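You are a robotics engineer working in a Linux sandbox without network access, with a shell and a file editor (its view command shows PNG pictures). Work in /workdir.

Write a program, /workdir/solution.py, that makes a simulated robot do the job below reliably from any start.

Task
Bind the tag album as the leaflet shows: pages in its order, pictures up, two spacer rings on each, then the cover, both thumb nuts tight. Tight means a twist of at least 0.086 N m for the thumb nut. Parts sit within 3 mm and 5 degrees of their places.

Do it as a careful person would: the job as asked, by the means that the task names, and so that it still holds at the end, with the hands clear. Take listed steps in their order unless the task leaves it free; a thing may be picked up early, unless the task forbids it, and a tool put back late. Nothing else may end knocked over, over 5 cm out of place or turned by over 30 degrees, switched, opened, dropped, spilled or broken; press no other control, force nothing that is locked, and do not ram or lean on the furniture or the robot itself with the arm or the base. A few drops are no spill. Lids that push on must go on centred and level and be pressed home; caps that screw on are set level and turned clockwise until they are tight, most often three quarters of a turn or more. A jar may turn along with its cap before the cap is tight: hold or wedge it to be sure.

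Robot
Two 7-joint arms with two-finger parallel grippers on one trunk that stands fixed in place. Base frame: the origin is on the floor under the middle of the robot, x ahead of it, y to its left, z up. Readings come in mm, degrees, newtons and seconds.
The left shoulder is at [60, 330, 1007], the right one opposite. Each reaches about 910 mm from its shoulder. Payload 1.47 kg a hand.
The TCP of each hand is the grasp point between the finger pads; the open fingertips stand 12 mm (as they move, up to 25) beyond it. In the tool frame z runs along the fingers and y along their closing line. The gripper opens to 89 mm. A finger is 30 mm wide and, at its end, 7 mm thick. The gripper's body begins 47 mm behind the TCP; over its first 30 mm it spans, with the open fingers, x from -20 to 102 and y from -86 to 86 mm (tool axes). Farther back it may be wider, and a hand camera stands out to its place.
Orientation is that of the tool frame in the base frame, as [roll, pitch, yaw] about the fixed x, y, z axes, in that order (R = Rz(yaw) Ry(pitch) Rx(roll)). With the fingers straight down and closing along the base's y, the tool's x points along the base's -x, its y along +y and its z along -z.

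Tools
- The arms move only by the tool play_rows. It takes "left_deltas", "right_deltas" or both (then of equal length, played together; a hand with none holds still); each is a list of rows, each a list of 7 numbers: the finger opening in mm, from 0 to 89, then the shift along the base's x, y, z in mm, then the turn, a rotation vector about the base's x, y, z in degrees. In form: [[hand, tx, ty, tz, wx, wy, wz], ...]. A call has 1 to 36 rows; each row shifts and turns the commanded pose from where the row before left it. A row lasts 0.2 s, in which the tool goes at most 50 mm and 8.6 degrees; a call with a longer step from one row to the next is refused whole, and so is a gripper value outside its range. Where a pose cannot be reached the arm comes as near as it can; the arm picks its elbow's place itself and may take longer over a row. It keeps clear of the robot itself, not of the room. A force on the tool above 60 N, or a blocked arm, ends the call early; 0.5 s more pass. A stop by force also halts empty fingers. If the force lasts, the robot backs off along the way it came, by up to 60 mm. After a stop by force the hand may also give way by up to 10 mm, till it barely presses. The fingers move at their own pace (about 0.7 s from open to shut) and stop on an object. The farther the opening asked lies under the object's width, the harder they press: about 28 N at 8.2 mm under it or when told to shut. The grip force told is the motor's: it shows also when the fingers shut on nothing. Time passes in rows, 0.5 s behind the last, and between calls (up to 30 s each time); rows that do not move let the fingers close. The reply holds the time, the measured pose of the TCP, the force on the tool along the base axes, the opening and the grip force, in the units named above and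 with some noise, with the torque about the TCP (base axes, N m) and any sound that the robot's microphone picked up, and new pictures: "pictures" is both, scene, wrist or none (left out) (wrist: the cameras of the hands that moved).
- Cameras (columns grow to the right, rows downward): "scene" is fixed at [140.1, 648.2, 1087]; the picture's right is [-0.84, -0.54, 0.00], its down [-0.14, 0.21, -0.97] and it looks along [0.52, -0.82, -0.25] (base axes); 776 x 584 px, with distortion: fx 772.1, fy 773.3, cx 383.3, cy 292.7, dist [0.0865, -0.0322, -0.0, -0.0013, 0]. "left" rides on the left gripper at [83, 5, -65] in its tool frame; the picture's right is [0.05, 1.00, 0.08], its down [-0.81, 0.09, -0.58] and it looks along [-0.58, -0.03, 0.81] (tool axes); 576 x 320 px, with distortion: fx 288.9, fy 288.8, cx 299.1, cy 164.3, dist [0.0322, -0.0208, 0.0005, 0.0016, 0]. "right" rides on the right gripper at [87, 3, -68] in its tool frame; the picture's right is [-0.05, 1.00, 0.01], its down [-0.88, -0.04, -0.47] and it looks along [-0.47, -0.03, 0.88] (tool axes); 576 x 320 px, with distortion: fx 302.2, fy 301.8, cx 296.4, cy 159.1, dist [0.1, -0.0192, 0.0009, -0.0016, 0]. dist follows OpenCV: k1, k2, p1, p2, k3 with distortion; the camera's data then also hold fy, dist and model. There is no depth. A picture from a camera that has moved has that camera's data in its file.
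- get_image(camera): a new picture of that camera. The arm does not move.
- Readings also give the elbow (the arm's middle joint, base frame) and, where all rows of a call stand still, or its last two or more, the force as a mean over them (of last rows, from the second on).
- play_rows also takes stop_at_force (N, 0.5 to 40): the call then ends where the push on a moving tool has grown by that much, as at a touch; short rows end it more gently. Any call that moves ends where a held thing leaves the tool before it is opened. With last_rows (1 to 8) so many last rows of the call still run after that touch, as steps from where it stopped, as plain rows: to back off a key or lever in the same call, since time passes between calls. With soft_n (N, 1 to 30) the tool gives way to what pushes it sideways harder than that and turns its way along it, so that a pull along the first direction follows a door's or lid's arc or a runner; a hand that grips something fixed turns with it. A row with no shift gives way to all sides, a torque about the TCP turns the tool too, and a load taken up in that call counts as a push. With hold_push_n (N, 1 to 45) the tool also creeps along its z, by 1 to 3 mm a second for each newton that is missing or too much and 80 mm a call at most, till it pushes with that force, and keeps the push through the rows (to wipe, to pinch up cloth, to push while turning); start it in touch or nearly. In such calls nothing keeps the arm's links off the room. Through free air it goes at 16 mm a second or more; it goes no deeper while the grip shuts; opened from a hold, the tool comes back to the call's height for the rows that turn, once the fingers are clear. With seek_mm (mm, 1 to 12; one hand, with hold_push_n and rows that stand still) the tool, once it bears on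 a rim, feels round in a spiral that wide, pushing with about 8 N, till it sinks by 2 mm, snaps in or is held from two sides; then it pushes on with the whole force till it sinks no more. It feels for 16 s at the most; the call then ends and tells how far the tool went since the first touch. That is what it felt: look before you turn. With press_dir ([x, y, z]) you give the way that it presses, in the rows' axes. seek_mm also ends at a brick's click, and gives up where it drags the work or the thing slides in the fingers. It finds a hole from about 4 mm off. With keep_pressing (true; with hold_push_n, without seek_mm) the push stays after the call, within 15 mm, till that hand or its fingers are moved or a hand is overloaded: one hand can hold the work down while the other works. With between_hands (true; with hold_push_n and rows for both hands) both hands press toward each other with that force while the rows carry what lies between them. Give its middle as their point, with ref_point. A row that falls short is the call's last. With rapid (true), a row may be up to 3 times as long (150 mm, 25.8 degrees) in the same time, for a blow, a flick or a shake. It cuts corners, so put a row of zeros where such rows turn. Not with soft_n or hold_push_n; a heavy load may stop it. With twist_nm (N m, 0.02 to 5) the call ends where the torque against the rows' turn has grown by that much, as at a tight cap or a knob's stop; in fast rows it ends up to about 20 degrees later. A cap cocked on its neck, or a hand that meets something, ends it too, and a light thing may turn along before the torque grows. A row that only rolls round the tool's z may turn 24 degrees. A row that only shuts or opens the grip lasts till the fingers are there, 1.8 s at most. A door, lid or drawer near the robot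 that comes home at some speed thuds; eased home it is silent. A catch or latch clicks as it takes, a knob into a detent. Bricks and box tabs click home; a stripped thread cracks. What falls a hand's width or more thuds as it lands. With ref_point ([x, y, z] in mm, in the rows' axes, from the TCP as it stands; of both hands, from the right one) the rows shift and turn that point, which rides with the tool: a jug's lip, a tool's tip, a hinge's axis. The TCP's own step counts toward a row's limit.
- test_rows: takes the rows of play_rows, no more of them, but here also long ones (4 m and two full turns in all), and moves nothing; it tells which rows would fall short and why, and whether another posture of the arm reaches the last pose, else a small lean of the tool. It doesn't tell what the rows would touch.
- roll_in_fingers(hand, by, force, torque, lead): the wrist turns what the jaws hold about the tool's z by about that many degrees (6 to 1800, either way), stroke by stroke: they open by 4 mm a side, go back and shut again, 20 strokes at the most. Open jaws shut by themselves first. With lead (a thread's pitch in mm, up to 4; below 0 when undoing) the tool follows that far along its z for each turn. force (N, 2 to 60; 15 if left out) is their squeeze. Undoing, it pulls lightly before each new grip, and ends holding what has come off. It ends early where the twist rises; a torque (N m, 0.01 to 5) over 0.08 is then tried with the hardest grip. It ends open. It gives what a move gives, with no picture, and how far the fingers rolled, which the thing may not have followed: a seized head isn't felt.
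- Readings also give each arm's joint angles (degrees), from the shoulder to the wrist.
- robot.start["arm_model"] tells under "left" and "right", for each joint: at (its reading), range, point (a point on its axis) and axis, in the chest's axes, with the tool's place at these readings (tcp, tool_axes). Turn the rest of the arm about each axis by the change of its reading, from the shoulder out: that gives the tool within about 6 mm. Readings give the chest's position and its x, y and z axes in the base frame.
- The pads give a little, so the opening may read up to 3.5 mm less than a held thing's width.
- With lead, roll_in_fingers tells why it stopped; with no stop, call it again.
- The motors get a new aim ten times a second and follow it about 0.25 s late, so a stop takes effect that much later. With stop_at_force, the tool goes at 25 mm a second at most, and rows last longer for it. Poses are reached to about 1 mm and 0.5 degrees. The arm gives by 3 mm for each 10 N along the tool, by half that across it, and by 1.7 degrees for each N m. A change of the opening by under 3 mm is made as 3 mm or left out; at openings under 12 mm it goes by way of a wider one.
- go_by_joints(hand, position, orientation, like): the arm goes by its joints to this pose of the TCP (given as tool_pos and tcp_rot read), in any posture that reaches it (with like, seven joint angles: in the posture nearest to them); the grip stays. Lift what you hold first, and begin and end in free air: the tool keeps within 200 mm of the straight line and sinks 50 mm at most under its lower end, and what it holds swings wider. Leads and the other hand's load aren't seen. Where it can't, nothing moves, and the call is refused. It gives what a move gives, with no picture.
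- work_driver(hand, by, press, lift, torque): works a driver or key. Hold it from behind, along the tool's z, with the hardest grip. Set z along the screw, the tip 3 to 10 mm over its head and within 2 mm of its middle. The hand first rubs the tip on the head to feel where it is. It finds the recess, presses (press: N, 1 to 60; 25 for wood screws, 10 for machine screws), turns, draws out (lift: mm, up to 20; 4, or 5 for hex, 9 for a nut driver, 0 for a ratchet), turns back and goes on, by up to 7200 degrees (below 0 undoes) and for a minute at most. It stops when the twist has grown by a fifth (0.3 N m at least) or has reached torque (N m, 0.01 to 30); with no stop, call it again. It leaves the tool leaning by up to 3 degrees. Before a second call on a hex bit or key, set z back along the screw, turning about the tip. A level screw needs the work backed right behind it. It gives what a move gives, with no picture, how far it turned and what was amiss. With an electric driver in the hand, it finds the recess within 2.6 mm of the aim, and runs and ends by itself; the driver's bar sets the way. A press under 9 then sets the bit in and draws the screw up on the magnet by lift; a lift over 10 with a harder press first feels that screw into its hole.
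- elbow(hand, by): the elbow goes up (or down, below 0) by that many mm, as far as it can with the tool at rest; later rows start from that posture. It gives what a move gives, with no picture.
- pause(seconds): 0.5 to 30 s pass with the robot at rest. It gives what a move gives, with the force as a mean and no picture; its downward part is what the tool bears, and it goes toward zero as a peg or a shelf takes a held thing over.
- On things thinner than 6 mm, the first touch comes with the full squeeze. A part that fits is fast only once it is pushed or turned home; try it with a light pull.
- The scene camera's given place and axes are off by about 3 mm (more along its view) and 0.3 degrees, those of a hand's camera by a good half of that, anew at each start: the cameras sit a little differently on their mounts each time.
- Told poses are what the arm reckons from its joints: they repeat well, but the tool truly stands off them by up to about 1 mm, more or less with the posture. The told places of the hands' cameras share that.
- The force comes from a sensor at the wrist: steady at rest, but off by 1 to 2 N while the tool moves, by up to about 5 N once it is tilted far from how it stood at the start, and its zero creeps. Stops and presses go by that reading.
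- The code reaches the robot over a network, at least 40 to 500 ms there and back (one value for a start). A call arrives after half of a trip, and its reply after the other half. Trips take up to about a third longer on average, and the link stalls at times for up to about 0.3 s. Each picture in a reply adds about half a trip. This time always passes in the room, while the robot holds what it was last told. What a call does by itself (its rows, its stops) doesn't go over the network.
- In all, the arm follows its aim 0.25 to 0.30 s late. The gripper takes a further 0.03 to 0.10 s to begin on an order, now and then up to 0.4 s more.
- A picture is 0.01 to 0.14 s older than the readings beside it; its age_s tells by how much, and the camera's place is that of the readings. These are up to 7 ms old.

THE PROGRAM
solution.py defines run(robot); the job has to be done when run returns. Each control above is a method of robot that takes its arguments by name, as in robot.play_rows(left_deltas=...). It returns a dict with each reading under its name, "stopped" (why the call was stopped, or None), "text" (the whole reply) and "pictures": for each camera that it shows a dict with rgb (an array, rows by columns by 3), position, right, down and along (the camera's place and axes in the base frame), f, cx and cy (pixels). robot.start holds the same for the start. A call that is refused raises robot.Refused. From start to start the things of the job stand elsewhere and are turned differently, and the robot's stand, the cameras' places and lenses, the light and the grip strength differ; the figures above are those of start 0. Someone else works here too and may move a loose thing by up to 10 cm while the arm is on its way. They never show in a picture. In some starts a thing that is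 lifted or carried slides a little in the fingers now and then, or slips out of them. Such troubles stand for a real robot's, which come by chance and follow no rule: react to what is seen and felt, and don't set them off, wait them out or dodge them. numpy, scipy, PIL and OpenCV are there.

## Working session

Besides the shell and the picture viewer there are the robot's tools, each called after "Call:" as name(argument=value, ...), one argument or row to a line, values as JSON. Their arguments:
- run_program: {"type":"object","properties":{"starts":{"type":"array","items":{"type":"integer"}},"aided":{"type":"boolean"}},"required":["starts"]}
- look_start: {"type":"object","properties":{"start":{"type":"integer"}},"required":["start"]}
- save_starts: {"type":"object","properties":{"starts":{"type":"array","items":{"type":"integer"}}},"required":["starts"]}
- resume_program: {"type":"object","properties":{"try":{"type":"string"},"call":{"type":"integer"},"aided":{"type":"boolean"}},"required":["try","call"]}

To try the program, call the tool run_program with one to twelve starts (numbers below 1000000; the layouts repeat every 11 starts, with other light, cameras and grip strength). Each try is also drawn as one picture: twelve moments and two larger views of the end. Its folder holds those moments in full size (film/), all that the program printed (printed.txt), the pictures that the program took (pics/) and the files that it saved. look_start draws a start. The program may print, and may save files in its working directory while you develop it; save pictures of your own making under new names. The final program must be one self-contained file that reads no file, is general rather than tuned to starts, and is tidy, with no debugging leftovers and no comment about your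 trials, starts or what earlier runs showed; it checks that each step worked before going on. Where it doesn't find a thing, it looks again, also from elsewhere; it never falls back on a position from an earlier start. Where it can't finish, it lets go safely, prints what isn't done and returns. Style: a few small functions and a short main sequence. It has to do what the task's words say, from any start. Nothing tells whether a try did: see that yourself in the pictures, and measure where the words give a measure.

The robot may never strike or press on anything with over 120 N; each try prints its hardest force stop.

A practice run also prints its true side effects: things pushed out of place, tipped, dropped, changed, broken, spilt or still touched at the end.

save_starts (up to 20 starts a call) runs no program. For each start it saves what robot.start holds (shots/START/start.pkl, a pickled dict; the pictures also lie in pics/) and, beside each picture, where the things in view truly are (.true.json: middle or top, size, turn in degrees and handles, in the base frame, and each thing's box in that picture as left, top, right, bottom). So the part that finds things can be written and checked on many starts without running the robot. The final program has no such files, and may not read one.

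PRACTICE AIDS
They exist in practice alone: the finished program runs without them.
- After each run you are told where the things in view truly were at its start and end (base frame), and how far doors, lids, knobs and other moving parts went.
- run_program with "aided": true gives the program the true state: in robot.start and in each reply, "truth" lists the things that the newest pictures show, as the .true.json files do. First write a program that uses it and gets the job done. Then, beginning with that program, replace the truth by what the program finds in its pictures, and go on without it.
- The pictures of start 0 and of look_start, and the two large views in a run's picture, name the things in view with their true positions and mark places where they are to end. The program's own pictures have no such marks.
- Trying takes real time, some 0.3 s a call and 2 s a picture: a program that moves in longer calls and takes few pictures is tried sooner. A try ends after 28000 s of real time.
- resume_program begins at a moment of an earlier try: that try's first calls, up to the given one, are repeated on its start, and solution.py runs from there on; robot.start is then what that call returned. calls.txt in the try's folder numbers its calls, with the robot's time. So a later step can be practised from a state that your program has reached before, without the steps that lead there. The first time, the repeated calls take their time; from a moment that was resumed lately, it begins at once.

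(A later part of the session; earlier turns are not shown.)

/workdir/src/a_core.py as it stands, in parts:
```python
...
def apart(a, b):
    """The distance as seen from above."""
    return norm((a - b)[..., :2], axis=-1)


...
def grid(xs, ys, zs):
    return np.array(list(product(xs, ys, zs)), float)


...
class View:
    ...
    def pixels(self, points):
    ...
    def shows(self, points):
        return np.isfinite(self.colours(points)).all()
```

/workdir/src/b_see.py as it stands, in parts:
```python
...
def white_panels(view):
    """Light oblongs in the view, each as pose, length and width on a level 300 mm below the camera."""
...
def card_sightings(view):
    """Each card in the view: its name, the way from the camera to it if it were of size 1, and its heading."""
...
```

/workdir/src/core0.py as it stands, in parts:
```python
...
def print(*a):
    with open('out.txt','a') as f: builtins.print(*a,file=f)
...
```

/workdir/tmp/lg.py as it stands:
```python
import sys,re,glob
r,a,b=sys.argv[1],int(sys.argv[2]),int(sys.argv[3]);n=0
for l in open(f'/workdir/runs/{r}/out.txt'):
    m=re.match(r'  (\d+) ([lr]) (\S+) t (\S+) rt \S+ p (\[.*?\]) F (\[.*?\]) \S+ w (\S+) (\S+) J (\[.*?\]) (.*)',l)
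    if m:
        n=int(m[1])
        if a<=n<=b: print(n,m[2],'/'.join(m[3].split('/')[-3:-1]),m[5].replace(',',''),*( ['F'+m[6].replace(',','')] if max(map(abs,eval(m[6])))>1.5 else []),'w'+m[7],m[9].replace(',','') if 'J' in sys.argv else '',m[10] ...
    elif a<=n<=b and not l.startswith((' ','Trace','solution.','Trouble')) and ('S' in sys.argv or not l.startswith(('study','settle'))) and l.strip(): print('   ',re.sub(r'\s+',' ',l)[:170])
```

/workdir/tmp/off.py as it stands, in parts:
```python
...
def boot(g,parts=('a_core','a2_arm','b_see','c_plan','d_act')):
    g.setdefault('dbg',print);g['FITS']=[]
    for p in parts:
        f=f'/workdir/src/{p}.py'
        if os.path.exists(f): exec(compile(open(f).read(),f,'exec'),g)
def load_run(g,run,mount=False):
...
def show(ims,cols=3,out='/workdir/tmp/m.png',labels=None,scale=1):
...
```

```bash
cd /workdir; python tmp/lg.py 027_start33 440 560 | cut -c1-190
```

```text
440 r study/look [703.9 -141.7 856.1] w60.3  
441 r study/look [683.9 -65.2 855.9] w60.3  
    refit ring 0.78 [ 0.19 -0.37 -0.02] [-0. -0. 0.] [178, 179] [736.93 -96.56 788.79] 
    BOUND ring [-0.35 -0.23 -0.01] [-0. -0. 0.] 
    plan ring [543. 5. 759.] right 0.0 [0. 0. 0. 0.] G [ 0. 0. 22.] [0. 0.] 0 post [135. 59. 35.] [36. 79. 20.] gap 4.1 7.0 tilt 0 
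442 r study/look [512.9 -36.6 851.3] w25.2  
443 r study/look [512.4 55.5 851.1] w25.2  
    refit ring 0.97 [-0.11 -0.29 -1.16] [0. 0. 0.] [180, 181] [542.47 5.08 757.8 ] 
444 r reach/settle [542.9 5.2 799.1] w25.2  
445 r reach/settle [542.7 4.8 795.4] w25.2  
446 r reach/feel [542.3 4.8 779.7] w25.2  
447 r take/grasp [542.3 4.8 779.7] w15.9  
448 r fetch/take [542.1 4.7 795.0] w15.9  
449 r study/look [693.9 -86.4 854.3] w15.9  
450 r study/look [675.2 -161.1 854.2] w15.9  
    refit red page 1.0 [ 0.02 -0.01 -0.17] [ 0.28 0.01 -0.04] [182, 183] [ 711.92 -156.51 787.26] 
    posts 0.4123973696250615 [-0.44 0.14 -0.04] [719.03 -94.11 807.58] 83.3727096163028 [ 0.5 -0.05] 
451 r probe/settle [701.2 -92.5 838.5] w15.9  
452 r probe/settle [701.3 -92.2 834.1] w15.9  
453 r probe/feel [701.9 -91.9 819.6] w15.9  
    THREAD ring 0 -4.0 
    lower 3.518351118246528 1.5183511182465281 [ 0.2 -0.87 8.84] 
454 r lower_home/feel [701.7 -92.1 818.3] w15.9  
455 r lower_home/release [701.7 -92.1 818.3] w24.9  
456 r release/rise [701.5 -92.1 833.1] w24.9  
457 r release/rise [701.1 -92.2 854.3] w24.9  
458 r study/look [661.9 -126.2 853.8] w59.7  
459 r study/look [662.6 -49.4 853.9] w59.7  
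    refit ring 0.84 [ 0.6 -0.01 0.3 ] [-0. -0. -0.] [184, 185] [701.63 -92.03 789.18] 
    BOUND ring [ 0.06 -0.59 0.3 ] [-0. -0. -0.] 
    plan front cover [ 808. -460. 755.] right 14.1 [11.9 0.7 1.5 0. ] G [ 1. 2. 20.] [25. -7.] 177 post [ 3. 77. 94.] [ 25. 89. 125.] gap 2.6 2.7 tilt 1 
    plan front cover [ 808. -460. 755.] right 15.8 [12. 2.2 1.6 1.3] G [17. 2. 20.] [20. -7.] 177 post [ 4. 77. 92.] [146. 39. 56.] gap 2.3 2.2 tilt 1 
    HOOK (np.float64(0.3), array([ -5., -39., 23.])) 
460 r study/look [765.4 -449.4 853.8] w44.7  
461 r study/look [765.4 -551.8 853.7] w44.7  
    refit front cover 1.0 [-0.14 0.69 -1.02] [0.1 0.67 0.02] [186, 187] [ 807.78 -458.85 754.13] 
462 r reach/settle [846.9 -463.3 796.3] w44.7  
463 r reach/settle [846.5 -463.1 791.8] w44.7  
464 r reach/settle [846.9 -464.1 791.6] w44.7  
465 r reach/settle [846.5 -463.3 792.3] w44.7  
466 r reach/feel [846.8 -463.6 778.6] F[-1.4 0.7 2.2] w44.7  
    DRAG fr [-25. -1.] 25 
467 r ready_card/draw_nearer [815.4 -464.7 780.0] w44.7  
468 r draw_nearer/rise [815.8 -464.4 795.0] w44.7  
469 r draw_nearer/rise [815.2 -464.8 855.8] w44.7  
470 r study/look [763.0 -424.9 856.9] w44.7  
471 r study/look [739.6 -551.7 856.9] w44.7  
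    refit front cover 1.0 [-3.54 0.14 0.39] [0.33 0.21 0.06] [188, 189] [ 779.28 -460.09 754.51] 
    plan front cover [ 779. -460. 755.] right 2.2 [0.1 0. 2.1 0. ] G [ 1. 2. 20.] [-5. 7.] -1 post [25. 69. 97.] [65. 69. 63.] gap 4.5 5.3 tilt 1 
472 r study/look [763.0 -469.1 857.5] w64.8  
473 r study/look [655.1 -461.6 857.7] w64.8  
    refit front cover 1.0 [ 0.03 -0.43 1.33] [-0.65 -1.19 0.14] [190, 191] [ 779.3 -460.52 755.84] 
474 r reach/settle [777.6 -458.9 794.8] w64.8  
475 r reach/settle [777.1 -458.7 790.9] w64.8  
476 r reach/settle [777.1 -458.7 791.2] w64.8  
477 r reach/settle [777.6 -459.2 790.8] w64.8  
478 r reach/feel [777.2 -459.8 775.3] w64.8  
479 r take/grasp [779.4 -460.1 780.8] F[-0.6 0.4 5.4] w45.9  
480 r fetch/take [777.5 -459.8 790.6] w45.6  
    TROUBLE the front cover is not in the hand 
    <run_path>.Trouble: the front cover is not in the hand 
481 r let_go/release [777.5 -459.9 790.5] w54.9  
482 r release/rise [777.3 -460.0 805.5] w54.9  
483 r release/rise [777.5 -458.9 857.8] w54.9  
484 r park/go_home [520.0 -480.4 1007.5] w54.9  
485 r let_go/park [520.2 -480.1 1006.6] w54.9  
486 l survey/look [562.3 492.3 965.2] w88.8  
487 l survey/look [641.4 492.2 958.3] w88.8  
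488 l survey/look [720.5 492.0 951.3] w88.8  
489 l survey/look [799.6 491.9 944.4] w88.8  
490 l survey/look [799.5 302.5 944.9] w88.8  
491 l survey/look [720.1 301.9 951.3] w88.8  
492 l survey/look [641.2 302.3 958.2] w88.8  
493 l survey/look [562.7 302.5 965.1] w88.8  
494 l survey/look [562.2 112.3 965.1] w88.8  
495 l survey/look [640.9 112.1 958.4] w88.8  
496 l survey/look [720.3 112.0 951.4] w88.8  
497 l survey/look [799.5 111.7 944.5] w88.8  
498 l survey/go_home [519.6 479.9 1007.6] w88.8  
499 l work/survey [519.4 480.4 1006.6] w88.8  
500 r survey/look [569.7 -442.1 965.2] w88.8  
501 r survey/look [648.5 -442.8 958.2] w88.8  
502 r survey/look [727.4 -442.1 951.4] w88.8  
503 r survey/look [807.0 -442.3 944.5] w88.8  
504 r survey/look [807.0 -252.0 944.4] w88.8  
505 r survey/look [727.6 -252.0 951.3] w88.8  
506 r survey/look [647.8 -252.5 958.1] w88.8  
507 r survey/look [569.5 -252.4 964.6] w88.8  
508 r survey/look [569.9 -62.4 965.1] w88.8  
509 r survey/look [648.6 -62.2 958.3] w88.8  
510 r survey/look [728.1 -62.3 951.4] w88.8  
511 r survey/look [807.0 -62.1 944.2] w88.8  
512 r survey/go_home [520.5 -479.0 1007.9] w88.8  
513 r work/survey [519.7 -479.9 1007.5] w88.8  
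    stock 1.0085023874805579 743.0615086405429 {'back cover': array([ 734.75, -574.25, 574.06]), 'front cover': array([ 788.98, -499.87, 756.67]), 'red page': array([ 712.01,
    plan front cover [ 789. -500. 757.] right 2.3 [0.2 0. 2.1 0. ] G [-35. -2. 20.] [20. -7.] -3 post [22. 69. 93.] [51. 79. 83.] gap 4.1 2.6 tilt 0 
514 r study/look [761.3 -505.4 852.0] w64.8  
515 r study/look [782.5 -445.8 851.9] w64.8  
    refit front cover 1.0 [ 0.81 0.66 -1.62] [ 0.44 -0.49 0.04] [216, 217] [ 789.79 -499.21 755.05] 
516 r reach/settle [787.8 -464.3 793.8] w64.8  
517 r reach/settle [788.4 -464.2 789.9] w64.8  
518 r reach/settle [787.1 -463.8 789.6] w64.8  
519 r reach/settle [788.0 -464.3 789.9] w64.8  
520 r reach/settle [787.4 -463.2 789.0] w64.8  
521 r reach/feel [788.0 -463.7 774.1] w64.8  
522 r take/grasp [787.2 -463.1 773.9] w56.1  
523 r fetch/take [787.7 -463.3 789.2] w56.1  
524 r study/look [636.5 -158.4 859.4] w56.1  
525 r study/look [618.2 -110.7 858.8] w56.1  
    refit front cover 1.0 [-0.16 -0.42 0.07] [-0.18 0.04 0.19] [219] [619.8 -75.12 839.72] 
    refit red page 1.0 [-0.3 -0.41 0.67] [-0.74 0.54 -0.37] [218, 219] [ 711.71 -157.17 787.63] 
    posts 0.470910565606479 [ 0.24 0.06 -0.04] [719.04 -93.77 806.86] 83.25158369559121 [-0.57 1.07] 
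526 r probe/settle [710.4 -192.9 838.6] w56.1  
527 r probe/settle [709.7 -191.8 832.4] w56.1  
528 r probe/settle [709.9 -192.0 832.6] w56.1  
529 r probe/feel [709.8 -191.9 820.4] w56.1  
530 r probe/look [709.8 -191.9 820.3] w56.1  
    refit front cover 1.0 [-0.24 -0.08 0.23] [ 0.08 -0.08 0.03] [220] [ 711.31 -156.56 801.16] 
    THREAD front cover 0 -0.4 
    lower 0.6191672102928578 -1.3808327897071422 [0.08 0.37 6.82] 
531 r lower_home/release [709.8 -191.9 820.4] w64.8  
532 r release/rise [709.2 -191.8 835.0] w64.8  
533 r release/rise [709.6 -191.6 856.7] w64.8  
534 r study/look [687.4 -212.0 856.7] w60.0  
535 r study/look [731.0 -168.1 856.9] w60.0  
    refit front cover 1.0 [-0.39 0.28 -0.7 ] [ 0.48 -1.46 0.02] [221, 222] [ 711.35 -156.53 793.65] 
    BOUND front cover [0.22 0.45 0.92] [ 0.48 -1.46 0.02] 
536 r study/look [539.8 -249.8 852.0] w60.0  
537 r study/look [498.5 -128.7 852.1] w60.0  
    read_nut [ 486.76 -262.92 750.06] [0. 0. 1.] -0.14621533833006212 
    refit nut 0.86 [0.04 0.03 0.1 ] [0. 0. 0.] [223, 224] [ 486.8 -262.89 750.16] 
    plan nut [ 487. -263. 750.] right 0.2 [0.1 0. 0.1 0. ] G [ 0. 0. 22.] [5. 0.] -90 post [287. 41. 108.] [25. 77. 4.] gap 2.8 2.5 tilt 0 
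538 r study/look [464.7 -229.5 851.1] w26.1  
539 r study/look [567.6 -228.8 851.2] w26.1  
    refit nut 0.87 [ 0.15 -0.27 -1.44] [0. 0. 0.] [225, 226] [ 486.95 -263.16 748.73] 
540 r reach/settle [485.7 -262.8 789.2] w26.1  
541 r reach/settle [486.2 -262.8 785.3] w26.1  
542 r reach/settle [486.5 -262.9 785.8] w26.1  
543 r reach/settle [486.9 -263.6 785.5] w26.1  
544 r reach/feel [487.1 -263.0 770.6] w26.1  
545 r take/grasp [487.2 -263.0 770.7] w16.8  
546 r fetch/take [487.3 -263.2 785.7] w16.8  
547 r study/look [702.0 -185.0 857.3] w16.8  
548 r study/look [681.9 -112.3 857.4] w16.8  
    refit front cover 1.0 [0.31 0.78 0.37] [-0.32 0.07 0.03] [227, 228] [ 711.66 -155.75 794.01] 
    posts 0.5055297938260165 [-0.52 -0.01 0. ] [718.83 -93.54 808.07] 83.27495837175661 [-0.58 -0.33] 
549 r probe/settle [736.4 -91.7 845.4] w16.8  
550 r probe/settle [736.5 -91.7 841.4] w16.8  
551 r probe/settle [736.3 -92.1 842.2] w16.8  
552 r probe/settle [736.7 -91.8 842.1] w16.8  
553 r probe/feel [736.7 -91.7 835.1] w16.8  STOP row
    THREAD nut (4.5, 0, 0) 4.0 
554 r probe/settle [736.3 -96.1 845.8] w16.8  
555 r probe/settle [736.7 -96.4 841.8] w16.8  
556 r probe/feel [736.7 -97.2 831.5] w16.8  STOP row
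    THREAD nut 0 0.4 
557 r fetch/seat_nut [737.5 -97.3 831.5] F[-4.0 -3.0 7.6] w16.8  
558 r seat_nut/release [737.6 -97.3 831.7] w25.5  
559 r release/rise [736.8 -96.1 840.1] w25.5  
560 r release/rise [736.6 -96.3 856.8] w25.5  
```

```bash
cd /workdir; python tmp/lg.py 027_start33 560 700 | grep -v "survey/look" | cut -c1-170 | awk '{ if ($3 ~ /resists|stroke/) {n++; if (n<6 || n%20==0) print} else print }'
```

```text
560 r release/rise [736.6 -96.3 856.8] w25.5  
561 r study/look [700.8 -138.7 856.2] w59.7  
562 r study/look [681.5 -68.5 856.6] w59.7  
    refit nut 0.67 [ 0.86 -1.1 3.02] [0. 0. 0.] [229, 230] [737.54 -96.73 809.54] 
563 r study/look [705.5 -32.0 864.2] w59.7  
564 r study/look [731.4 -105.3 864.2] w59.7  
    refit nut 0.81 [ 0.27 -0.49 2.14] [0. 0. 0.] [231, 232] [736.95 -96.13 808.66] 
565 r park/go_home [518.9 -479.6 1008.6] w59.7  
566 r examine/park [520.2 -480.3 1007.3] w59.7  
567 l study/look [698.1 -62.0 846.8] w25.5  
568 l study/look [665.9 -139.4 847.2] w25.5  
    refit nut 0.71 [0.39 0.11 0.62] [0. 0. 0.] [233, 234] [737.34 -96.01 809.28] 
569 l reach/settle [737.6 -95.5 853.5] w25.5  
570 l reach/settle [737.4 -95.8 849.6] w25.5  
571 l reach/feel [737.2 -96.5 833.9] w25.5  
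572 l tighten/grasp [737.2 -96.5 834.2] w16.8  
573 r tighten/hold_album [520.3 -479.7 1007.3] w0.0  
574 r hold_album/press [704.7 -188.6 837.7] w0.0  
575 r hold_album/press [704.8 -189.0 831.0] w0.0  
576 r hold_album/press [705.7 -188.9 826.0] F[-1.1 -0.6 5.4] w0.0  
577 r hold_album/press [705.3 -188.8 826.1] F[0.0 -0.3 5.4] w0.0  
578 r hold_album/press [705.2 -188.9 826.0] F[-0.3 0.3 6.1] w0.0  
579 l tighten/stroke [736.9 -96.8 833.8] F[-0.9 -2.1 2.6] w16.8  
580 l tighten/idle_twist [737.8 -96.0 831.1] w23.1  
581 l tighten/idle_twist [737.3 -95.9 831.1] w23.1  
582 l tighten/resists [737.0 -96.3 831.0] F[-0.5 -2.1 -0.2] w16.5  
583 l resists/stroke [736.9 -96.3 831.0] F[-1.6 -2.5 -0.1] w16.5  
584 l tighten/resists [737.6 -96.0 831.8] w16.8  
585 l resists/stroke [736.9 -96.6 831.4] F[1.0 -3.6 -0.3] w16.8  
600 l tighten/resists [737.9 -96.0 831.9] F[0.8 -1.8 0.7] w16.8  
620 l tighten/resists [738.3 -96.1 832.1] F[1.7 -1.1 0.4] w16.8  
640 l tighten/resists [737.5 -96.0 830.6] F[1.2 -2.9 -0.2] w16.5  
644 l tighten/release [738.4 -96.2 833.1] w25.5  
645 l release/rise [737.5 -96.3 848.1] w25.5  
646 l release/rise [738.1 -96.4 860.0] w25.5  
647 l tighten/rise [738.3 -96.3 874.9] w25.5  
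648 l tighten/rise [738.2 -96.3 874.5] w25.5  
649 r tighten/rise [703.3 -189.2 836.3] w0.0  
650 r tighten/rise [702.7 -189.1 859.2] w0.0  
651 r park/go_home [519.6 -480.6 1007.8] w0.0  
652 r examine/park [520.0 -480.1 1007.5] w0.0  
653 l study/look [672.0 -131.5 875.2] w25.5  
654 l study/look [602.1 -203.1 875.1] w25.5  
    refit front cover 1.0 [-1.02 0.77 0.21] [0.67 0.08 0.06] [235, 236] [ 710.65 -154.97 794.22] 
    TIGHT 30:0.18@27 31:0.12@2 32 
655 l park/go_home [520.2 479.7 1009.5] w25.5  
656 l examine/park [520.4 479.4 1007.0] w25.5  
657 r study/look [699.7 -136.5 856.1] w60.0  
658 r study/look [681.4 -67.0 855.8] w60.0  
    refit nut 0.66 [ 0.31 -2.02 -1.06] [-0. -0. -0.] [237, 238] [736.1 -96.35 805.37] 
659 r study/look [705.7 -30.1 863.2] w60.0  
660 r study/look [731.0 -104.0 863.2] w60.0  
    refit nut 0.7 [ 0.26 -1.43 -1.59] [-0. -0. -0.] [239, 240] [736.06 -95.76 804.85] 
    BOUND nut [-1.39 -0.43 -1.58] [-0. -0. -0.] 
661 r park/go_home [520.3 -479.5 1007.9] w60.0  
662 r examine/park [520.6 -479.1 1007.6] w60.0  
663 l study/look [576.5 110.3 856.9] w59.7  
664 l study/look [527.2 19.4 857.1] w59.7  
    read_nut [551.14 67.62 749.01] [0. 0. 1.] -0.21331473127367 
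    refit nut 0.94 [ 0.11 -0.02 0.26] [0. 0. 0.] [241, 242] [551.25 67.6 749.27] 
    plan nut [551. 68. 749.] right 0.0 [0. 0. 0. 0.] G [ 0. 0. 21.] [0. 0.] 0 post [91. 64. 39.] [36. 80. 21.] gap 2.5 5.0 tilt 0 
665 l park/go_home [520.4 480.5 1007.0] w59.7  
666 l examine/park [520.4 480.4 1007.0] w59.7  
667 r study/look [527.6 21.6 851.0] w25.2  
668 r study/look [527.5 123.0 851.0] w25.2  
    refit nut 0.86 [-0.22 -0.19 -0.91] [0. 0. 0.] [243, 244] [551.03 67.41 748.36] 
669 r reach/settle [551.7 67.5 788.3] w25.2  
670 r reach/settle [550.9 67.6 784.7] w25.2  
671 r reach/feel [551.4 67.8 768.5] w25.2  STOP row
672 r grasp/reach [551.7 66.7 768.7] w25.2  
673 r take/grasp [551.5 67.7 768.8] w6.0  
674 r fetch/take [551.4 67.1 783.8] w6.0  
    TROUBLE the nut is not in the hand 
    <run_path>.Trouble: the nut is not in the hand 
675 r let_go/release [551.5 67.0 783.8] w15.3  
676 r release/rise [551.7 67.6 799.8] w15.3  
677 r release/rise [551.3 67.5 855.2] w15.3  
678 r park/go_home [519.8 -480.8 1007.5] w15.3  
679 r let_go/park [519.6 -480.3 1006.5] w15.3  
692 l survey/go_home [520.8 479.7 1007.2] w88.8  
693 l work/survey [519.5 479.9 1006.9] w88.8  
```

```bash
cd /workdir; python tmp/lg.py 027_start33 700 970 | grep -v "survey/\|settle\|rise\|park" | cut -c1-200 | awk '{ if ($3 ~ /resists|stroke/) {n++; if (n<4 || n%30==0) print} else print }'
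```

```text
707 r work/survey [520.0 -480.1 1007.5] w88.8  
    stock 1.0085023874805579 743.0615086405429 {'front cover': array([ 706.02, -195. , 793.69])} 0 [array([605.48, 68.02, 746.06])] 
708 l study/look [623.3 112.8 844.0] w59.7  
709 l study/look [560.3 33.8 844.2] w59.7  
    read_nut [606.26 67.3 749.39] [0. 0. 1.] -0.22733791534925168 
    refit nut 0.94 [ 0.13 -0.09 0.49] [0. 0. 0.] [269, 270] [606.39 67.21 749.88] 
    plan nut [606. 67. 750.] right 0.0 [0. 0. 0. 0.] G [ 0. 0. 21.] [0. 0.] 0 post [48. 72. 36.] [59. 75. 6.] gap 2.5 3.7 tilt 0 
712 r study/look [577.6 24.3 840.6] w26.1  
713 r study/look [577.1 119.3 841.0] w26.1  
    refit nut 0.75 [-0.19 -0.04 -1.33] [0. 0. 0.] [271, 272] [606.19 67.17 748.55] 
717 r reach/feel [605.9 67.3 768.6] w26.1  
718 r take/grasp [606.2 67.4 768.8] w16.8  
719 r fetch/take [606.2 67.1 784.4] w16.8  
720 r study/look [679.2 -183.4 854.9] w16.8  
721 r study/look [679.4 -256.0 854.7] w16.8  
    refit front cover 1.0 [-0.3 0.48 -0.61] [-0.46 -1.12 0.28] [273, 274] [ 705.72 -194.53 793.07] 
    posts 0.41284264458550346 [ 0.01 -0.06 0.02] [ 698.86 -257.25 807.36] -96.53805900660878 [0.39 0.55] 
726 r probe/feel [716.1 -263.3 824.7] w16.8  
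    THREAD nut (4.5, 0, 0) -3.7 
731 r probe/feel [717.8 -258.8 824.3] w16.8  
    THREAD nut 0 -4.1 
735 r probe/feel [716.2 -259.8 825.5] w16.8  
    THREAD nut [1.1 0. 0. ] -2.9 
740 r probe/feel [718.0 -259.3 825.3] w16.8  
    THREAD nut [0.55 0.95 0. ] -3.1 
744 r probe/feel [717.8 -258.1 824.8] w16.8  
    THREAD nut [-0.55 0.95 0. ] -3.5 
748 r probe/feel [717.3 -257.5 824.7] w16.8  
    THREAD nut [-1.1 0. 0. ] -3.6 
753 r probe/feel [715.9 -258.0 824.7] w16.8  
    THREAD nut [-0.55 -0.95 0. ] -3.7 
757 r probe/feel [715.7 -258.5 824.4] w16.8  
    THREAD nut [ 0.55 -0.95 0. ] -4.0 
760 r probe/feel [718.1 -260.7 825.2] w16.8  
    THREAD nut [1.82 1.05 0. ] -3.2 
766 r probe/feel [719.0 -258.8 825.4] w16.8  
    THREAD nut [0. 2.1 0. ] -2.9 
772 r probe/feel [718.1 -257.1 825.3] w16.8  
    THREAD nut [-1.82 1.05 0. ] -3.0 
778 r probe/feel [716.0 -256.4 825.1] w16.8  
    THREAD nut [-1.82 -1.05 0. ] -3.2 
783 r probe/feel [714.8 -259.0 825.5] w16.8  
    THREAD nut [-0. -2.1 0. ] -2.9 
788 r probe/feel [715.6 -260.5 824.4] w16.8  
    THREAD nut [ 1.82 -1.05 0. ] -4.0 
789 r fetch/seat_nut [715.7 -260.5 813.9] w16.8  
790 r seat_nut/release [715.8 -260.6 814.8] F[0.0 -1.4 1.8] w25.5  
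793 r study/look [673.3 -289.8 855.2] w60.0  
794 r study/look [673.6 -220.8 855.3] w60.0  
    refit nut 0.27 [0.73 0.37 1.73] [ 0. -0. 0.] [275, 276] [ 717.41 -258.94 807.27] 
795 r study/look [705.3 -189.5 859.9] w60.0  
796 r study/look [713.5 -265.4 860.0] w60.0  
    refit nut 0.29 [-0.37 -0.3 -2.7 ] [ 0. -0. 0.] [277, 278] [ 716.31 -259.61 802.84] 
797 r study/look [706.1 -247.7 859.9] w60.0  
798 r study/look [714.7 -324.2 859.9] w60.0  
    refit nut 0.25 [-0.86 -0.79 -2.43] [ 0. -0. 0.] [279, 280] [ 715.82 -260.11 803.11] 
    TROUBLE the nut is not on the posts 
    <run_path>.Trouble: the nut is not on the posts 
799 r let_go/release [714.7 -324.2 859.9] w68.7  
817 l work/survey [520.6 479.4 1007.2] w88.8  
831 r work/survey [520.2 -480.1 1007.0] w88.8  
    stock 1.0085023874805579 743.0615086405429 {'front cover': array([ 705.72, -194.53, 793.07])} 0 [array([ 754.42, -398.36, 752.06])] 
832 r study/look [669.3 -285.2 841.9] w60.0  
833 r study/look [669.4 -223.9 842.8] w60.0  
    refit nut 0.3 [ 0.81 -0.16 1.17] [ 0. -0. 0.] [305, 306] [ 717.55 -259.47 806.68] 
834 r study/look [706.0 -189.3 860.2] w60.0  
835 r study/look [713.8 -265.4 860.2] w60.0  
    refit nut 0.25 [ 0.64 -0.97 1.66] [ 0. -0. 0.] [307, 308] [ 717.38 -260.28 807.17] 
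836 r study/look [706.9 -247.4 860.2] w60.0  
837 r study/look [714.2 -324.1 860.3] w60.0  
    refit nut 0.25 [ 0.45 -1.12 5.27] [ 0. -0. 0.] [309, 310] [ 717.19 -260.43 810.78] 
838 r study/look [729.4 -312.9 854.9] w60.0  
839 r study/look [762.0 -418.6 854.7] w60.0  
    read_nut [ 755.53 -398.58 751.64] [-0.72 0.7 0. ] -0.008131480625796758 
    refit nut 0.81 [ 0.01 -0.01 0.04] [-0.45 0. 0. ] [311, 312] [ 755.54 -398.6 751.68] 
    plan nut [ 756. -399. 752.] right 45.2 [42.8 0.4 2. 0.2] G [-23. 0. 10.] [78. 0.] 0 post [ 71. 58. 134.] [ 32. 96. 121.] gap -3.5 3.2 tilt 22 
    plan nut [ 756. -399. 752.] right 4.3 [0. 0.1 4.2 0. ] G [-30. 0. 0.] [ 0. -90.] -135 post [109. 48. 100.] [222. 47. 120.] gap 3.0 10.6 tilt 90 
    NUTMOVE 90 
840 r study/look [738.1 -495.4 854.8] w26.1  
841 r study/look [674.4 -399.0 854.4] w26.1  
    refit nut 0.82 [-0.48 0.09 -1.56] [0.53 0. 0. ] [313, 314] [ 755.06 -398.51 750.13] 
847 r reach/feel [755.7 -398.8 779.4] w26.1  
848 r take/grasp [755.8 -398.8 779.6] w13.5  
849 r ready_nut/take [755.2 -398.2 794.2] w13.5  
850 r ready_nut/set_down [629.4 -369.6 792.8] w13.5  
851 r set_down/feel [629.0 -369.5 780.7] w13.5  STOP row
852 r ready_nut/set_down [629.2 -370.9 780.6] w13.5  
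853 r set_down/release [629.2 -370.9 780.6] w22.8  
858 r study/look [609.8 -416.9 856.2] w59.7  
859 r study/look [640.6 -315.8 856.5] w59.7  
    read_nut [ 628.44 -370.62 751.47] [0.83 0.56 0. ] -0.014013070640104815 
    refit nut 0.81 [ 0.11 -0.01 0.13] [ 1.33 0. -0. ] [315, 316] [ 628.55 -370.62 751.6 ] 
    plan nut [ 629. -371. 752.] right 0.5 [0. 0.4 0. 0.2] G [-21. -0. 10.] [78. 0.] 0 post [102. 74. 31.] [ 32. 96. 121.] gap 2.3 2.4 tilt 22 
    NUTMOVE 90 
860 r study/look [595.3 -328.4 853.4] w25.5  
861 r study/look [648.6 -411.5 853.7] w25.5  
    refit nut 0.82 [-0.51 -0.39 -0.76] [ 0.6 0. -0. ] [317, 318] [ 628.04 -371.01 750.83] 
864 r reach/feel [636.6 -365.7 771.7] w25.5  
865 r take/grasp [636.6 -365.6 771.9] w16.8  
866 r ready_nut/take [636.6 -365.7 787.8] w16.8  
867 r ready_nut/set_down [689.2 -386.9 783.7] w16.8  
868 r set_down/feel [689.6 -386.7 769.4] w16.8  STOP row
869 r ready_nut/set_down [689.6 -386.7 769.4] w16.8  
870 r set_down/release [688.7 -386.9 769.5] w25.5  
873 r study/look [664.1 -416.9 857.2] w59.7  
874 r study/look [671.2 -313.0 857.3] w59.7  
    read_nut [ 689.59 -373.04 749.55] [0. 0. 1.] -0.2513150710933089 
    refit nut 0.96 [-0.07 -0.03 -0.31] [0. 0. 0.] [319, 320] [ 689.52 -373.07 749.24] 
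    plan nut [ 690. -373. 749.] right 0.0 [0. 0. 0. 0.] G [ 0. 0. 21.] [0. 0.] 0 post [92. 64. 4.] [59. 75. 6.] gap 2.5 4.6 tilt 0 
875 r study/look [664.0 -318.2 851.3] w25.5  
876 r study/look [664.4 -418.8 851.4] w25.5  
    refit nut 0.92 [-0.37 0.3 -0.61] [0. 0. 0.] [321, 322] [ 689.15 -372.77 748.63] 
880 r reach/feel [689.4 -373.1 769.5] w25.5  
881 r take/grasp [689.4 -373.1 769.6] w16.5  
882 r fetch/take [689.2 -373.2 784.6] w16.5  
883 r study/look [678.9 -254.9 857.5] w16.5  
884 r study/look [679.6 -181.0 857.8] w16.5  
    refit front cover 0.59 [6.42 7.6 4.01] [-1.68 7.65 -1.8 ] [323, 324] [ 712.14 -186.92 797.08] 
    posts 0.35710424109350275 [ 0.04 -0.03 0. ] [ 703.4 -250.79 802.85] -97.23603912534601 [ 1.1 -7.23] 
    AGAIN 3.154072590089868 7.333756064897185 
885 r study/look [682.4 -182.9 854.7] w16.5  
886 r study/look [686.2 -255.4 854.8] w16.5  
    refit front cover 0.57 [-1.38 0.12 -2.75] [-3.76 1.37 -0.75] [325, 326] [ 710.76 -186.81 794.33] 
    posts 0.24103435081771657 [ 0.01 0.02 -0. ] [ 702.01 -250.76 798.55] -97.56300319732861 [ 4.61 -9.11] 
    AGAIN 0.8122664990629573 10.260553347667074 
887 r study/look [688.5 -257.2 851.6] w16.5  
888 r study/look [682.7 -185.3 852.0] w16.5  
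    refit front cover 0.57 [-0.51 0.26 -1.46] [-2.06 -0.16 -0.5 ] [327, 328] [ 710.26 -186.55 792.87] 
    posts 0.29257799939411444 [ 0.02 0.03 -0. ] [ 701.47 -250.49 797.27] -97.7032310383968 [ 6.66 -9.25] 
    AGAIN -0.36037237937603095 11.471771330799244 
893 r probe/feel [719.8 -259.4 811.6] w16.5  
    THREAD nut (4.5, 0, 0) -4.2 
898 r probe/feel [720.6 -255.5 812.7] w16.5  
    THREAD nut 0 -3.7 
902 r probe/feel [720.5 -256.5 812.3] w16.5  
    THREAD nut [1.1 0. 0. ] -3.9 
906 r probe/feel [721.6 -255.6 812.1] w16.5  
    THREAD nut [0.55 0.95 0. ] -4.1 
910 r probe/feel [722.4 -254.0 813.2] w16.5  
    THREAD nut [-0.55 0.95 0. ] -3.2 
916 r probe/feel [721.1 -254.3 812.7] w16.5  
    THREAD nut [-1.1 0. 0. ] -3.8 
920 r probe/feel [719.9 -254.2 813.3] w16.5  
    THREAD nut [-0.55 -0.95 0. ] -3.4 
925 r probe/feel [719.7 -255.7 812.5] w16.5  
    THREAD nut [ 0.55 -0.95 0. ] -3.9 
931 r probe/feel [722.1 -257.5 812.1] w16.5  
    THREAD nut [1.82 1.05 0. ] -3.8 
935 r probe/feel [723.3 -256.1 812.7] w16.5  
    THREAD nut [0. 2.1 0. ] -3.3 
939 r probe/feel [721.4 -253.9 812.8] w16.5  
    THREAD nut [-1.82 1.05 0. ] -3.7 
943 r probe/feel [719.5 -253.9 813.6] w16.5  
    THREAD nut [-1.82 -1.05 0. ] -3.2 
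949 r probe/feel [718.6 -254.7 813.5] w16.5  
    THREAD nut [-0. -2.1 0. ] -3.3 
953 r probe/feel [719.5 -257.2 812.5] w16.5  
    THREAD nut [ 1.82 -1.05 0. ] -3.7 
954 r fetch/seat_nut [720.3 -256.8 802.1] F[-0.7 -0.5 3.6] w16.5  
955 r seat_nut/release [720.7 -259.9 801.7] F[0.0 -2.8 2.8] w25.2  
958 r study/look [676.9 -284.2 844.5] w60.3  
959 r study/look [676.3 -211.6 844.5] w60.3  
    refit nut 0.33 [-0.91 2.01 -4.97] [ 0. -0. 0.] [329, 330] [ 718.03 -250.23 788.2 ] 
960 r study/look [707.2 -182.3 850.3] w60.3  
961 r study/look [716.9 -260.8 850.3] w60.3  
    refit nut 0.39 [-0.1 -0.75 6.63] [ 0. -0. 0.] [331, 332] [ 718.84 -252.99 799.79] 
962 r study/look [708.4 -239.1 850.2] w60.3  
963 r study/look [717.7 -318.6 850.1] w60.3  
    refit nut 0.27 [ 2.31 2.28 -3.23] [ 0. -0. 0.] [333, 334] [ 721.24 -249.96 789.93] 
    TROUBLE the nut is not on the posts 
    <run_path>.Trouble: the nut is not on the posts 
964 r let_go/release [717.7 -318.6 850.1] w69.3  
```

```bash
cd /workdir; cat tmp/vw.py | head -30; python tmp/vw.py 2 1 027_start33:241,242,243,244 && echo ok
```

```text
"""vw.py run id,id,... [cols scale]: whole views with all fits made on them"""
import sys;sys.path.insert(0,'tmp')
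from off import *
import warnings;warnings.simplefilter('ignore')
boot(globals());ims=[];L=[]
for spec in sys.argv[3:]:
    run,ids=spec.split(':');arms,V=load_run(globals(),run,True);F=pickle.load(open(f'runs/{run}/fits.pkl','rb'))
    for i in map(int,ids.split(',')):
        v=V[i];im=np.clip(v.picture['rgb']*(230/np.percentile(v.picture['rgb'],98)),0,255).astype('u1');lab=f'{run[-7:]} {i}'
        for n,s,T,m,js in F:
            if i in js:
                lab+=f' {n[:2]}{m:.2f}'
                for b,_ in Part(n,T,s).looks:
                    for p in v.pixels(carry(T,outline(v,T,b)[0])).round().astype(int):
                        if 0<=p[0]<576 and 0<=p[1]<320: im[p[1],p[0]]=(0,255,0)
        ims.append(im);L.append(lab)
show(ims,int(sys.argv[1]),labels=L,scale=float(sys.argv[2]))
ok
```

View /workdir/tmp/m.png

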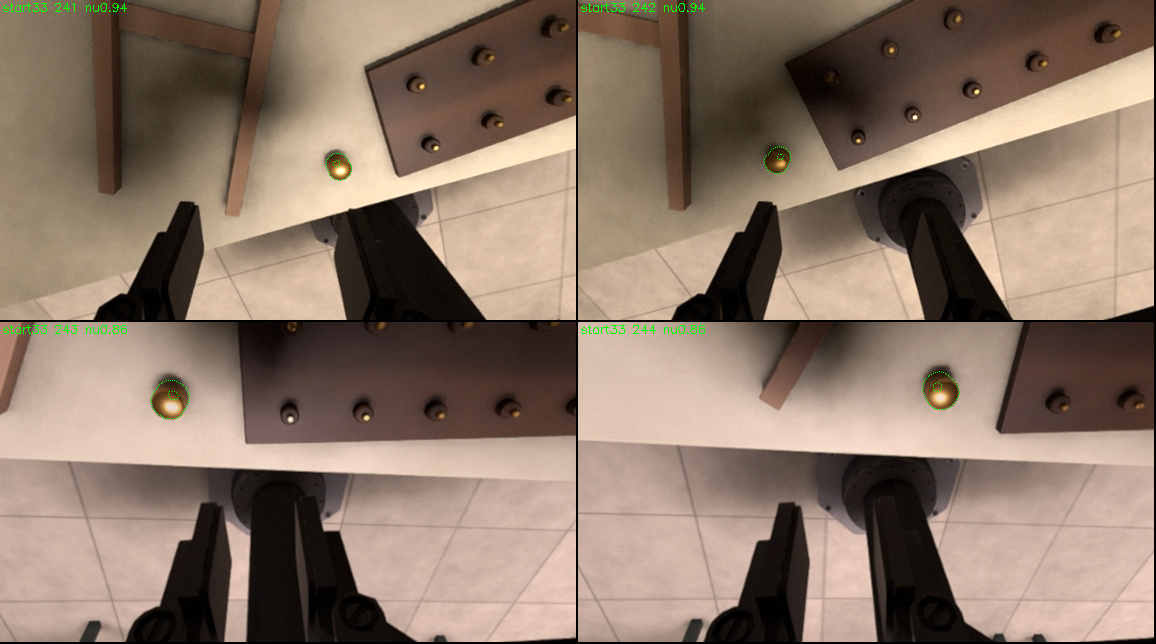

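```bash
cd /workdir; python tmp/lg.py 027_start33 0 270 | grep -E "stock|TROUBLE|BOUND|plan |DRAG" | cut -c1-420; grep -n "stock" runs/027_start33/printed.txt | head -3 | cut -c1-200; ls runs/027_start33 | head -20
```

```text
    stock 1.0085023874805579 743.0615086405429 {'back cover': array([ 711.63, -158.9 , 755.47]), 'front cover': array([ 807.7 , -459.59, 756.31]), 'blue page': array([750.97,
    plan nut [879. 114. 750.] left 28.5 [26.2 0. 2.2 0. ] G [ 0. 0. 24.] [30. 0.] -15 post [-12. 55. 0.] [48. 50. 50.] gap 2.8 43.0 tilt 0 
    plan nut [879. 114. 750.] left 4.2 [2.5 0. 1.8 0. ] G [ 0. 0. 24.] [40. 0.] -15 post [11. 33. 0.] [219. 49. 118.] gap 3.0 3.5 tilt 0 
    plan nut [551. 67. 749.] right 0.0 [0. 0. 0. 0.] G [ 0. 0. 21.] [0. 0.] 0 post [92. 64. 39.] [36. 80. 20.] gap 2.5 42.6 tilt 0 
    plan nut [ 486. -263. 749.] right 0.2 [0.1 0. 0.1 0. ] G [ 0. 0. 22.] [5. 0.] -90 post [288. 41. 108.] [57. 70. 21.] gap 2.5 42.6 tilt 0 
    plan blue page [751. 69. 755.] right 3.9 [0.1 3.3 0.5 2.4] G [ 9. -0. 20.] [25. 0.] 180 post [21. 53. 32.] [ 22. 90. 125.] gap 5.9 31.4 tilt 7 
    BOUND blue page [ 1.19 -1.01 -0.15] [-1.54 -0.14 -0.07] 
    plan ring [ 581. -154. 759.] right 0.0 [0. 0. 0. 0.] G [ 0. 0. 23.] [5. 0.] 0 post [194. 46. 21.] [25. 76. 4.] gap 4.2 31.0 tilt 0 
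    BOUND ring [-0.18 0.86 -0.06] [ 0. 0. -0.] 
    plan ring [ 582. -117. 756.] right 0.1 [0. 0. 0. 0.] G [ 0. 0. 23.] [5. 0.] 0 post [180. 48. 25.] [57. 70. 21.] gap 2.4 35.3 tilt 0 
    BOUND ring [ 0.09 -0.78 -0.18] [-0. 0. -0.] 
    plan orange page [ 632. -462. 756.] right 0.0 [0. 0. 0. 0.] G [-6. 0. 17.] [-0. -0.] 0 post [133. 59. 82.] [47. 77. 69.] gap 2.7 31.7 tilt 0 
    BOUND orange page [ 0.98 -1.56 0.27] [-0.75 -0.73 -0.24] 
    plan ring [583. -77. 756.] right 0.0 [0. 0. 0. 0.] G [ 0. 0. 23.] [5. 0.] 60 post [160. 51. 38.] [26. 76. 4.] gap 2.7 25.0 tilt 0 
    BOUND ring [-0.34 0.26 -0.2 ] [-0. -0. 0.] 
    plan ring [585. -37. 759.] right 0.0 [0. 0. 0. 0.] G [ 0. 0. 22.] [0. 0.] 0 post [122. 61. 29.] [36. 79. 20.] gap 4.1 28.3 tilt 0 
    BOUND ring [-0.37 -0.21 0.73] [0. 0. 0.] 
    TROUBLE no purple page is in sight 
    stock 1.0085023874805579 743.0615086405429 {'front cover': array([ 807.63, -459.41, 755.94]), 'orange page': array([ 712.55, -156.68, 766.22]), 'yellow page': array([677.
    TROUBLE no purple page is in sight 
    stock 1.0085023874805579 743.0615086405429 {'front cover': array([ 807.92, -459.54, 755.15]), 'orange page': array([ 712.62, -156.87, 766.53]), 'purple page': array([ 726
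    plan purple page [ 726. -462. 756.] right 0.0 [0. 0. 0. 0.] G [-6. 0. 17.] [-0. -0.] 0 post [ 41. 74. 105.] [50. 75. 69.] gap 6.5 25.7 tilt 0 
    BOUND purple page [ 0.15 -0.34 0.37] [-0.27 -0.77 0.2 ] 
    plan ring [ 535. -192. 759.] right 0.0 [0. 0. 0. 0.] G [ 0. 0. 23.] [5. 0.] 90 post [233. 45. 81.] [25. 77. 4.] gap 4.2 19.0 tilt 0 
calls.txt
film
film.png
fits.pkl
out.txt
pics
printed.txt
solution.py
views.pkl
```

```bash
cd /workdir; sed -n 95,230p src/a_core.py; cat tmp/off.py
```

```text
def oblong(start, end, width, *zs):
    return grid((start, end), (-width / 2, width / 2), zs)


def box(low, high):
    return grid(*np.linspace(low, high, 5).T)


def circles(*radius_and_z):
    return np.vstack([toward(np.arange(0, 360, 10)) * radius + UP * z for radius, z in radius_and_z])


def ramp(value, fine, limit):
    """A cost that is 0 up to the fine value and TOO_COSTLY at the limit."""
    return TOO_COSTLY * np.maximum((value - fine) / (limit - fine), 0) ** 2


# ---------------------------------------------------------------- the kit
# The figures hold for a kit of size 1; the size of the kit at hand is measured. A card's x points to its
# holes. Cards and rings have their origin in the underside, a nut in its middle, with the hole toward -z.

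LEAFLET = ["blue page", "orange page", "purple page", "yellow page", "red page"]
HOLES = grid([62.7], (-17.8, 17.8), [0])
COVER, SHEET, PAGE, RING, NUT, POST, THREAD, RAIL = 5, 1.5, 6.7, 5.1, 13.6, 52, 8.5, 12.3
BODIES = {
    **dict.fromkeys(["back cover", "front cover"], [oblong(-79.2, 79.2, 55.3, 0, COVER)]),
    **dict.fromkeys(LEAFLET, [oblong(-77.4, 77.4, 53.6, 0, SHEET), oblong(-73.7, 39.5, 47.7, PAGE)]),
    "ring": [circles((8, 0), (8, RING))],
    "nut": [circles((8.2, -NUT / 2), (8.2, 5.2), (7.4, NUT / 2))],
}
# Convex bodies whose outlines show in pictures, each with how it differs from its surroundings, if that is known.
LIGHTER, DARKER, YELLOWER = (1, 1, 1), (-1, -1, -1), (1.5, 1.5, -3)
LOOKS = {
    "back cover": [(oblong(-70.8, 48.3, 46.2, COVER), LIGHTER)],
    "front cover": [(oblong(-57.2, 17.8, 34, COVER), LIGHTER)],
    **dict.fromkeys(LEAFLET, [(oblong(-65.1, 32.35, 39.7, PAGE), LIGHTER)]),
    "ring": [(circles((8, RING)), None), (circles((2.9, RING)), DARKER)],
    "nut": [(BODIES["nut"][0], YELLOWER), (circles((2.5, -NUT / 2)), DARKER)],
}
# A card's colour against the white of its panel, and how light the picture in that panel is.
TINTS = {"blue page": (0.47, 0.72, 1, 0.56), "orange page": (1, 0.57, 0.3, 0.34), "red page": (1, 0.37, 0.32, 0.7),
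         "purple page": (0.82, 0.61, 1, 0.5), "yellow page": (1, 0.86, 0.35, 0.62), "cover": (0.79, 1, 0.96, 0.98)}


class Part:
    def __init__(self, name, place, size, views=()):
        self.name, self.pose, self.size, self.views = name, place, size, views
        self.looks = [(body * size, polarity) for body, polarity in LOOKS[name]]
        self.body = np.vstack(BODIES[name]) * size
        self.width = np.ptp(self.body[:, 1])
        self.round = name in ("ring", "nut")
        self.hole = np.zeros(3) if self.round else HOLES.mean(0) * size

    @property
    def at(self):
        return self.pose[:3, 3]

    @property
    def on_its_side(self):
        return 45 < tilt(self.pose) < 135

    @property
    def corners(self):
        return carry(self.pose, self.body)


# ---------------------------------------------------------------- cameras and arms

def tip_length(opening):
    """How far the fingertips stand beyond the TCP."""
    return np.interp(opening, [0, 16, 30, 42, 54, 62, 70, 89], [24.8, 25.3, 25, 24.1, 22.5, 20.9, 18.7, 12.5])


def hand_points(opening):
    """Points on the fingers and on the front of the gripper, its camera and the wrist, in the tool frame."""
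    tip, half = tip_length(opening), opening / 2
    finger = np.vstack([grid(np.linspace(-x, x, 7), (half + 1, half + thick), [tip - back]) for x, thick, back in
                        ((13, 7.4, 0), (15.5, 7.4, 2), (15.5, 7.4, 8), (15.5, 8, 16), (15.5, 10, 25), (15.5, 12, 36),
                         (15.5, 18, 43), (15.5, 24, 50), (15.5, 24, 60))])
    return np.vstack([finger, finger * (1, -1, 1), grid(range(-20, 21, 10), range(-80, 81, 10), [-47]),
                      grid([-20], range(-80, 81, 10), (-57, -67, -77)),
                      grid(range(30, 103, 6), range(-30, 31, 6), [-47]),
                      grid([-45], range(-40, 41, 10), range(-160, -89, 10))])


class View:
    """A picture from a hand's camera, with the means to look up points of the room in it."""

    def __init__(self, arm, picture):
        self.arm, self.picture, self.tool, self.opening = arm, picture, arm.tool, arm.width
        self.told = pose(picture["position"])
        self.told[:3, :3] = np.column_stack([picture[k] for k in ("right", "down", "along")])
        self.white = np.percentile(picture["rgb"][::4, ::4], 75, axis=(0, 1)) + 1

    @property
    def camera(self):
        return self.told @ self.arm.mount_error

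    @property
    def eye(self):
        return self.camera[:3, 3]

    @cached_property
    def image(self):
        self.image = cv2.GaussianBlur(np.float32(self.picture["rgb"]), (0, 0), 0.6)
        half, tip = self.opening / 2, tip_length(self.opening)
        finger = np.r_[grid((-16, 17), (half, half + 9), [tip + 1]), grid((-16, 17), (half, half + 24), [-25])]
        return self.hide(carry(self.tool, finger), carry(self.tool, finger * (1, -1, 1))).image

    def hide(self, *bodies):
        for points in bodies:
            cv2.fillConvexPoly(self.image, cv2.convexHull(np.int32(self.pixels(points).round())), (np.nan,) * 3)
        return self

    def pixels(self, points):
        p = carry(inv(self.camera), points)
        x, y = np.moveaxis(np.clip(p[..., :2] / np.maximum(p[..., 2:], 1), -4, 4), -1, 0)
        lens, r = self.picture, np.minimum(x * x + y * y, 2.2)
        k1, k2, p1, p2, k3 = lens.get("dist", np.zeros(5))
        gain = np.polyval([k3, k2, k1, 1], r)
        u = x * gain + 2 * p1 * x * y + p2 * (r + 2 * x * x)
        v = y * gain + 2 * p2 * x * y + p1 * (r + 2 * y * y)
        return np.stack([u * lens["f"] + lens["cx"], v * lens.get("fy", lens["f"]) + lens["cy"]], -1)

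    def sample(self, pixels):
        """Colours at a grid of pixels; NaN outside the picture and where it is hidden."""
        return cv2.remap(self.image, np.float32(pixels), None, cv2.INTER_LINEAR, borderValue=(np.nan,) * 3)

    def colours(self, points):
        return self.sample(self.pixels(points.reshape(-1, *points.shape[-2:]))).reshape(points.shape)

    def tint(self, points, rank=50):
        return np.percentile(self.colours(points), rank, axis=0) / self.white + 0.01

    def shows(self, points):
        return np.isfinite(self.colours(points)).all()
"""offline loader: exec the source parts, rebuild the Views of a run"""
import glob,pickle,json,os,sys,time
import numpy as np, cv2
np.set_printoptions(precision=2,suppress=True,linewidth=220)
def boot(g,parts=('a_core','a2_arm','b_see','c_plan','d_act')):
    g.setdefault('dbg',print);g['FITS']=[]
    for p in parts:
        f=f'/workdir/src/{p}.py'
        if os.path.exists(f): exec(compile(open(f).read(),f,'exec'),g)
def load_run(g,run,mount=False):
    run=run if run.startswith('/') else f'/workdir/runs/{run}'
    D=pickle.load(open(f'{run}/views.pkl','rb'))
    class FA(g['Arm']):
        tool=None;width=None
        def __init__(s,n): s.name=n;s.side=1 if n=='left' else -1;s.mount_error=np.eye(4);s.shoulder=np.array([60,330*s.side,1007.])
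    arms={n:FA(n) for n in('left','right')}
    files={n:sorted(glob.glob(f'{run}/pics/*_{n}.png'),key=lambda f:int(os.path.basename(f).split('_')[0])) for n in arms}
    V=[]
    for i,d in enumerate(D):
        a=arms[d['arm']];a.tool=d['tool'];a.width=d['width']
        p=dict(d['picture']);f=files[a.name][p.get('index',0)];p['rgb']=cv2.imread(f)[...,::-1].copy()
        if mount: a.mount_error=d['mount_error']
        v=g['View'](a,p);v.tag=d['tag'];v.id=i;v.truth=d['truth'];v.call=d['call'];v.file=f;v.width=d['width'];V.append(v)
        a.mount=np.linalg.inv(a.tool)@v.told
    return arms,V
def truth(st):
    out={}
    for f in glob.glob(f'/workdir/shots/{st}/pics/*.true.json'):
        for t in json.load(open(f))['things']: out[(t['name'],tuple(np.round(t['centre'])))]=t
    return list(out.values())
def show(ims,cols=3,out='/workdir/tmp/m.png',labels=None,scale=1):
    L=[]
    for k,im in enumerate(ims):
        im=np.nan_to_num(np.asarray(im,'f4'))
        if im.ndim==2: im=np.dstack([im]*3)
        im=np.clip(im,0,255).astype('u1')[...,::-1].copy()
        if scale!=1: im=cv2.resize(im,None,fx=scale,fy=scale,interpolation=cv2.INTER_CUBIC if scale>1 else cv2.INTER_AREA)
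        if labels is not None: cv2.putText(im,str(labels[k]),(2,11),0,.4,(0,255,0))
        L.append(im)
    h=max(i.shape[0] for i in L)+2;w=max(i.shape[1] for i in L)+2
    L=[np.pad(i,((0,h-i.shape[0]),(0,w-i.shape[1]),(0,0))) for i in L]
    while len(L)%cols: L.append(L[0]*0)
    cv2.imwrite(out,np.vstack([np.hstack(L[i:i+cols]) for i in range(0,len(L),cols)]))
def load_st(g,st):
    run=f'010_start{st}' if st<11 else f'012_start{st}'
    arms,V=load_run(g,run);CAL=pickle.load(open('/workdir/tmp/cal.pkl','rb'))
    for a in arms.values(): a.mount_error=CAL[run,a.name]
    T=truth(st%11);s=np.mean([t['size'][0]/(155 if 'page' in t['name'] else 159) for t in T if t['name']!='spacer ring'])
    return arms,V,T,s
def overlay(g,v,look,T,s,half=60,zoom=3,at=None,gain=1):
    c=v.pixels(T[:3,3] if at is None else at);im=cv2.getRectSubPix(v.picture['rgb'],(2*half+1,2*half+1),tuple(map(float,np.round(c))))
    im=cv2.resize(np.clip(im*(gain or 235/max(np.percentile(im,99),1)*1.),0,255).astype('u1'),None,fx=zoom,fy=zoom,interpolation=cv2.INTER_CUBIC)
    for b,_ in look:
        for p in v.pixels(g['carry'](T,g['outline'](v,T,b*s)[0])):
            q=np.round((p-np.round(c)+half+.5)*zoom-.5).astype(int)
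            if 0<=q[0]<im.shape[1] and 0<=q[1]<im.shape[0]: im[q[1],q[0]]=(0,255,0)
    return im
def bench_of(g,st):
    arms,V,T,s=load_st(g,st)
    b=g['Bench'].__new__(g['Bench']);A=g['Arm'];g['Arm']=lambda r,n:arms[n];b.__init__(None);g['Arm']=A
    for a in b.arms: a.held=None;a.grip=60
    b.take_stock([v for v in V if 'survey' in v.tag]);return b,V,T
```

```bash
cd /workdir; cat > tmp/t70.py <<'E'
import sys;sys.path.insert(0,'tmp')
from off import *
import warnings;warnings.simplefilter('ignore')
boot(globals())
arms,V=load_run(globals(),'027_start33',True)
me={v.arm.name:None for v in V}
S=[v for v in V if 'survey' in v.tag]
print(len(S))
P=np.array([726,-462,762.]);ims=[];L=[]
for k in range(3):
  for v in S[24*k:24*k+24]:
    if v.shows(P+grid((-25,25),(-70,70),[0])):
        pan=[(round(l/w,2)) for p,l,w in white_panels(v) if norm(v.pixels(p[:3,3])-v.pixels(P))<25]
        si=[n[:3] for n,way,h in card_sightings(v) if apart(v.eye+way*1.0085,P)<40]
        print(k,v.id,pan,si)
        if k==0: ims.append(v.picture['rgb']);L.append(v.id)
show(ims[:6],2,labels=L)
E
python tmp/t70.py
```

```text
218
0 16 [2.37, 2.36] []
0 17 [2.33, 2.37, 2.39] []
0 18 [2.34, 2.38] []
0 20 [2.33, 2.37, 2.39, 2.41, 2.43] []
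1 88 [2.35, 2.37] []
1 89 [2.37, 2.38] []
2 111 [2.35, 2.37, 2.38, 2.39] []
2 112 [2.33, 2.36, 2.39, 2.41] ['pur', 'pur']
2 115 [2.36, 2.38, 2.4, 2.43] ['pur', 'pur', 'pur', 'pur']
2 116 [2.36, 2.38, 2.4, 2.41, 2.43] ['pur', 'pur', 'pur', 'pur', 'pur']
```

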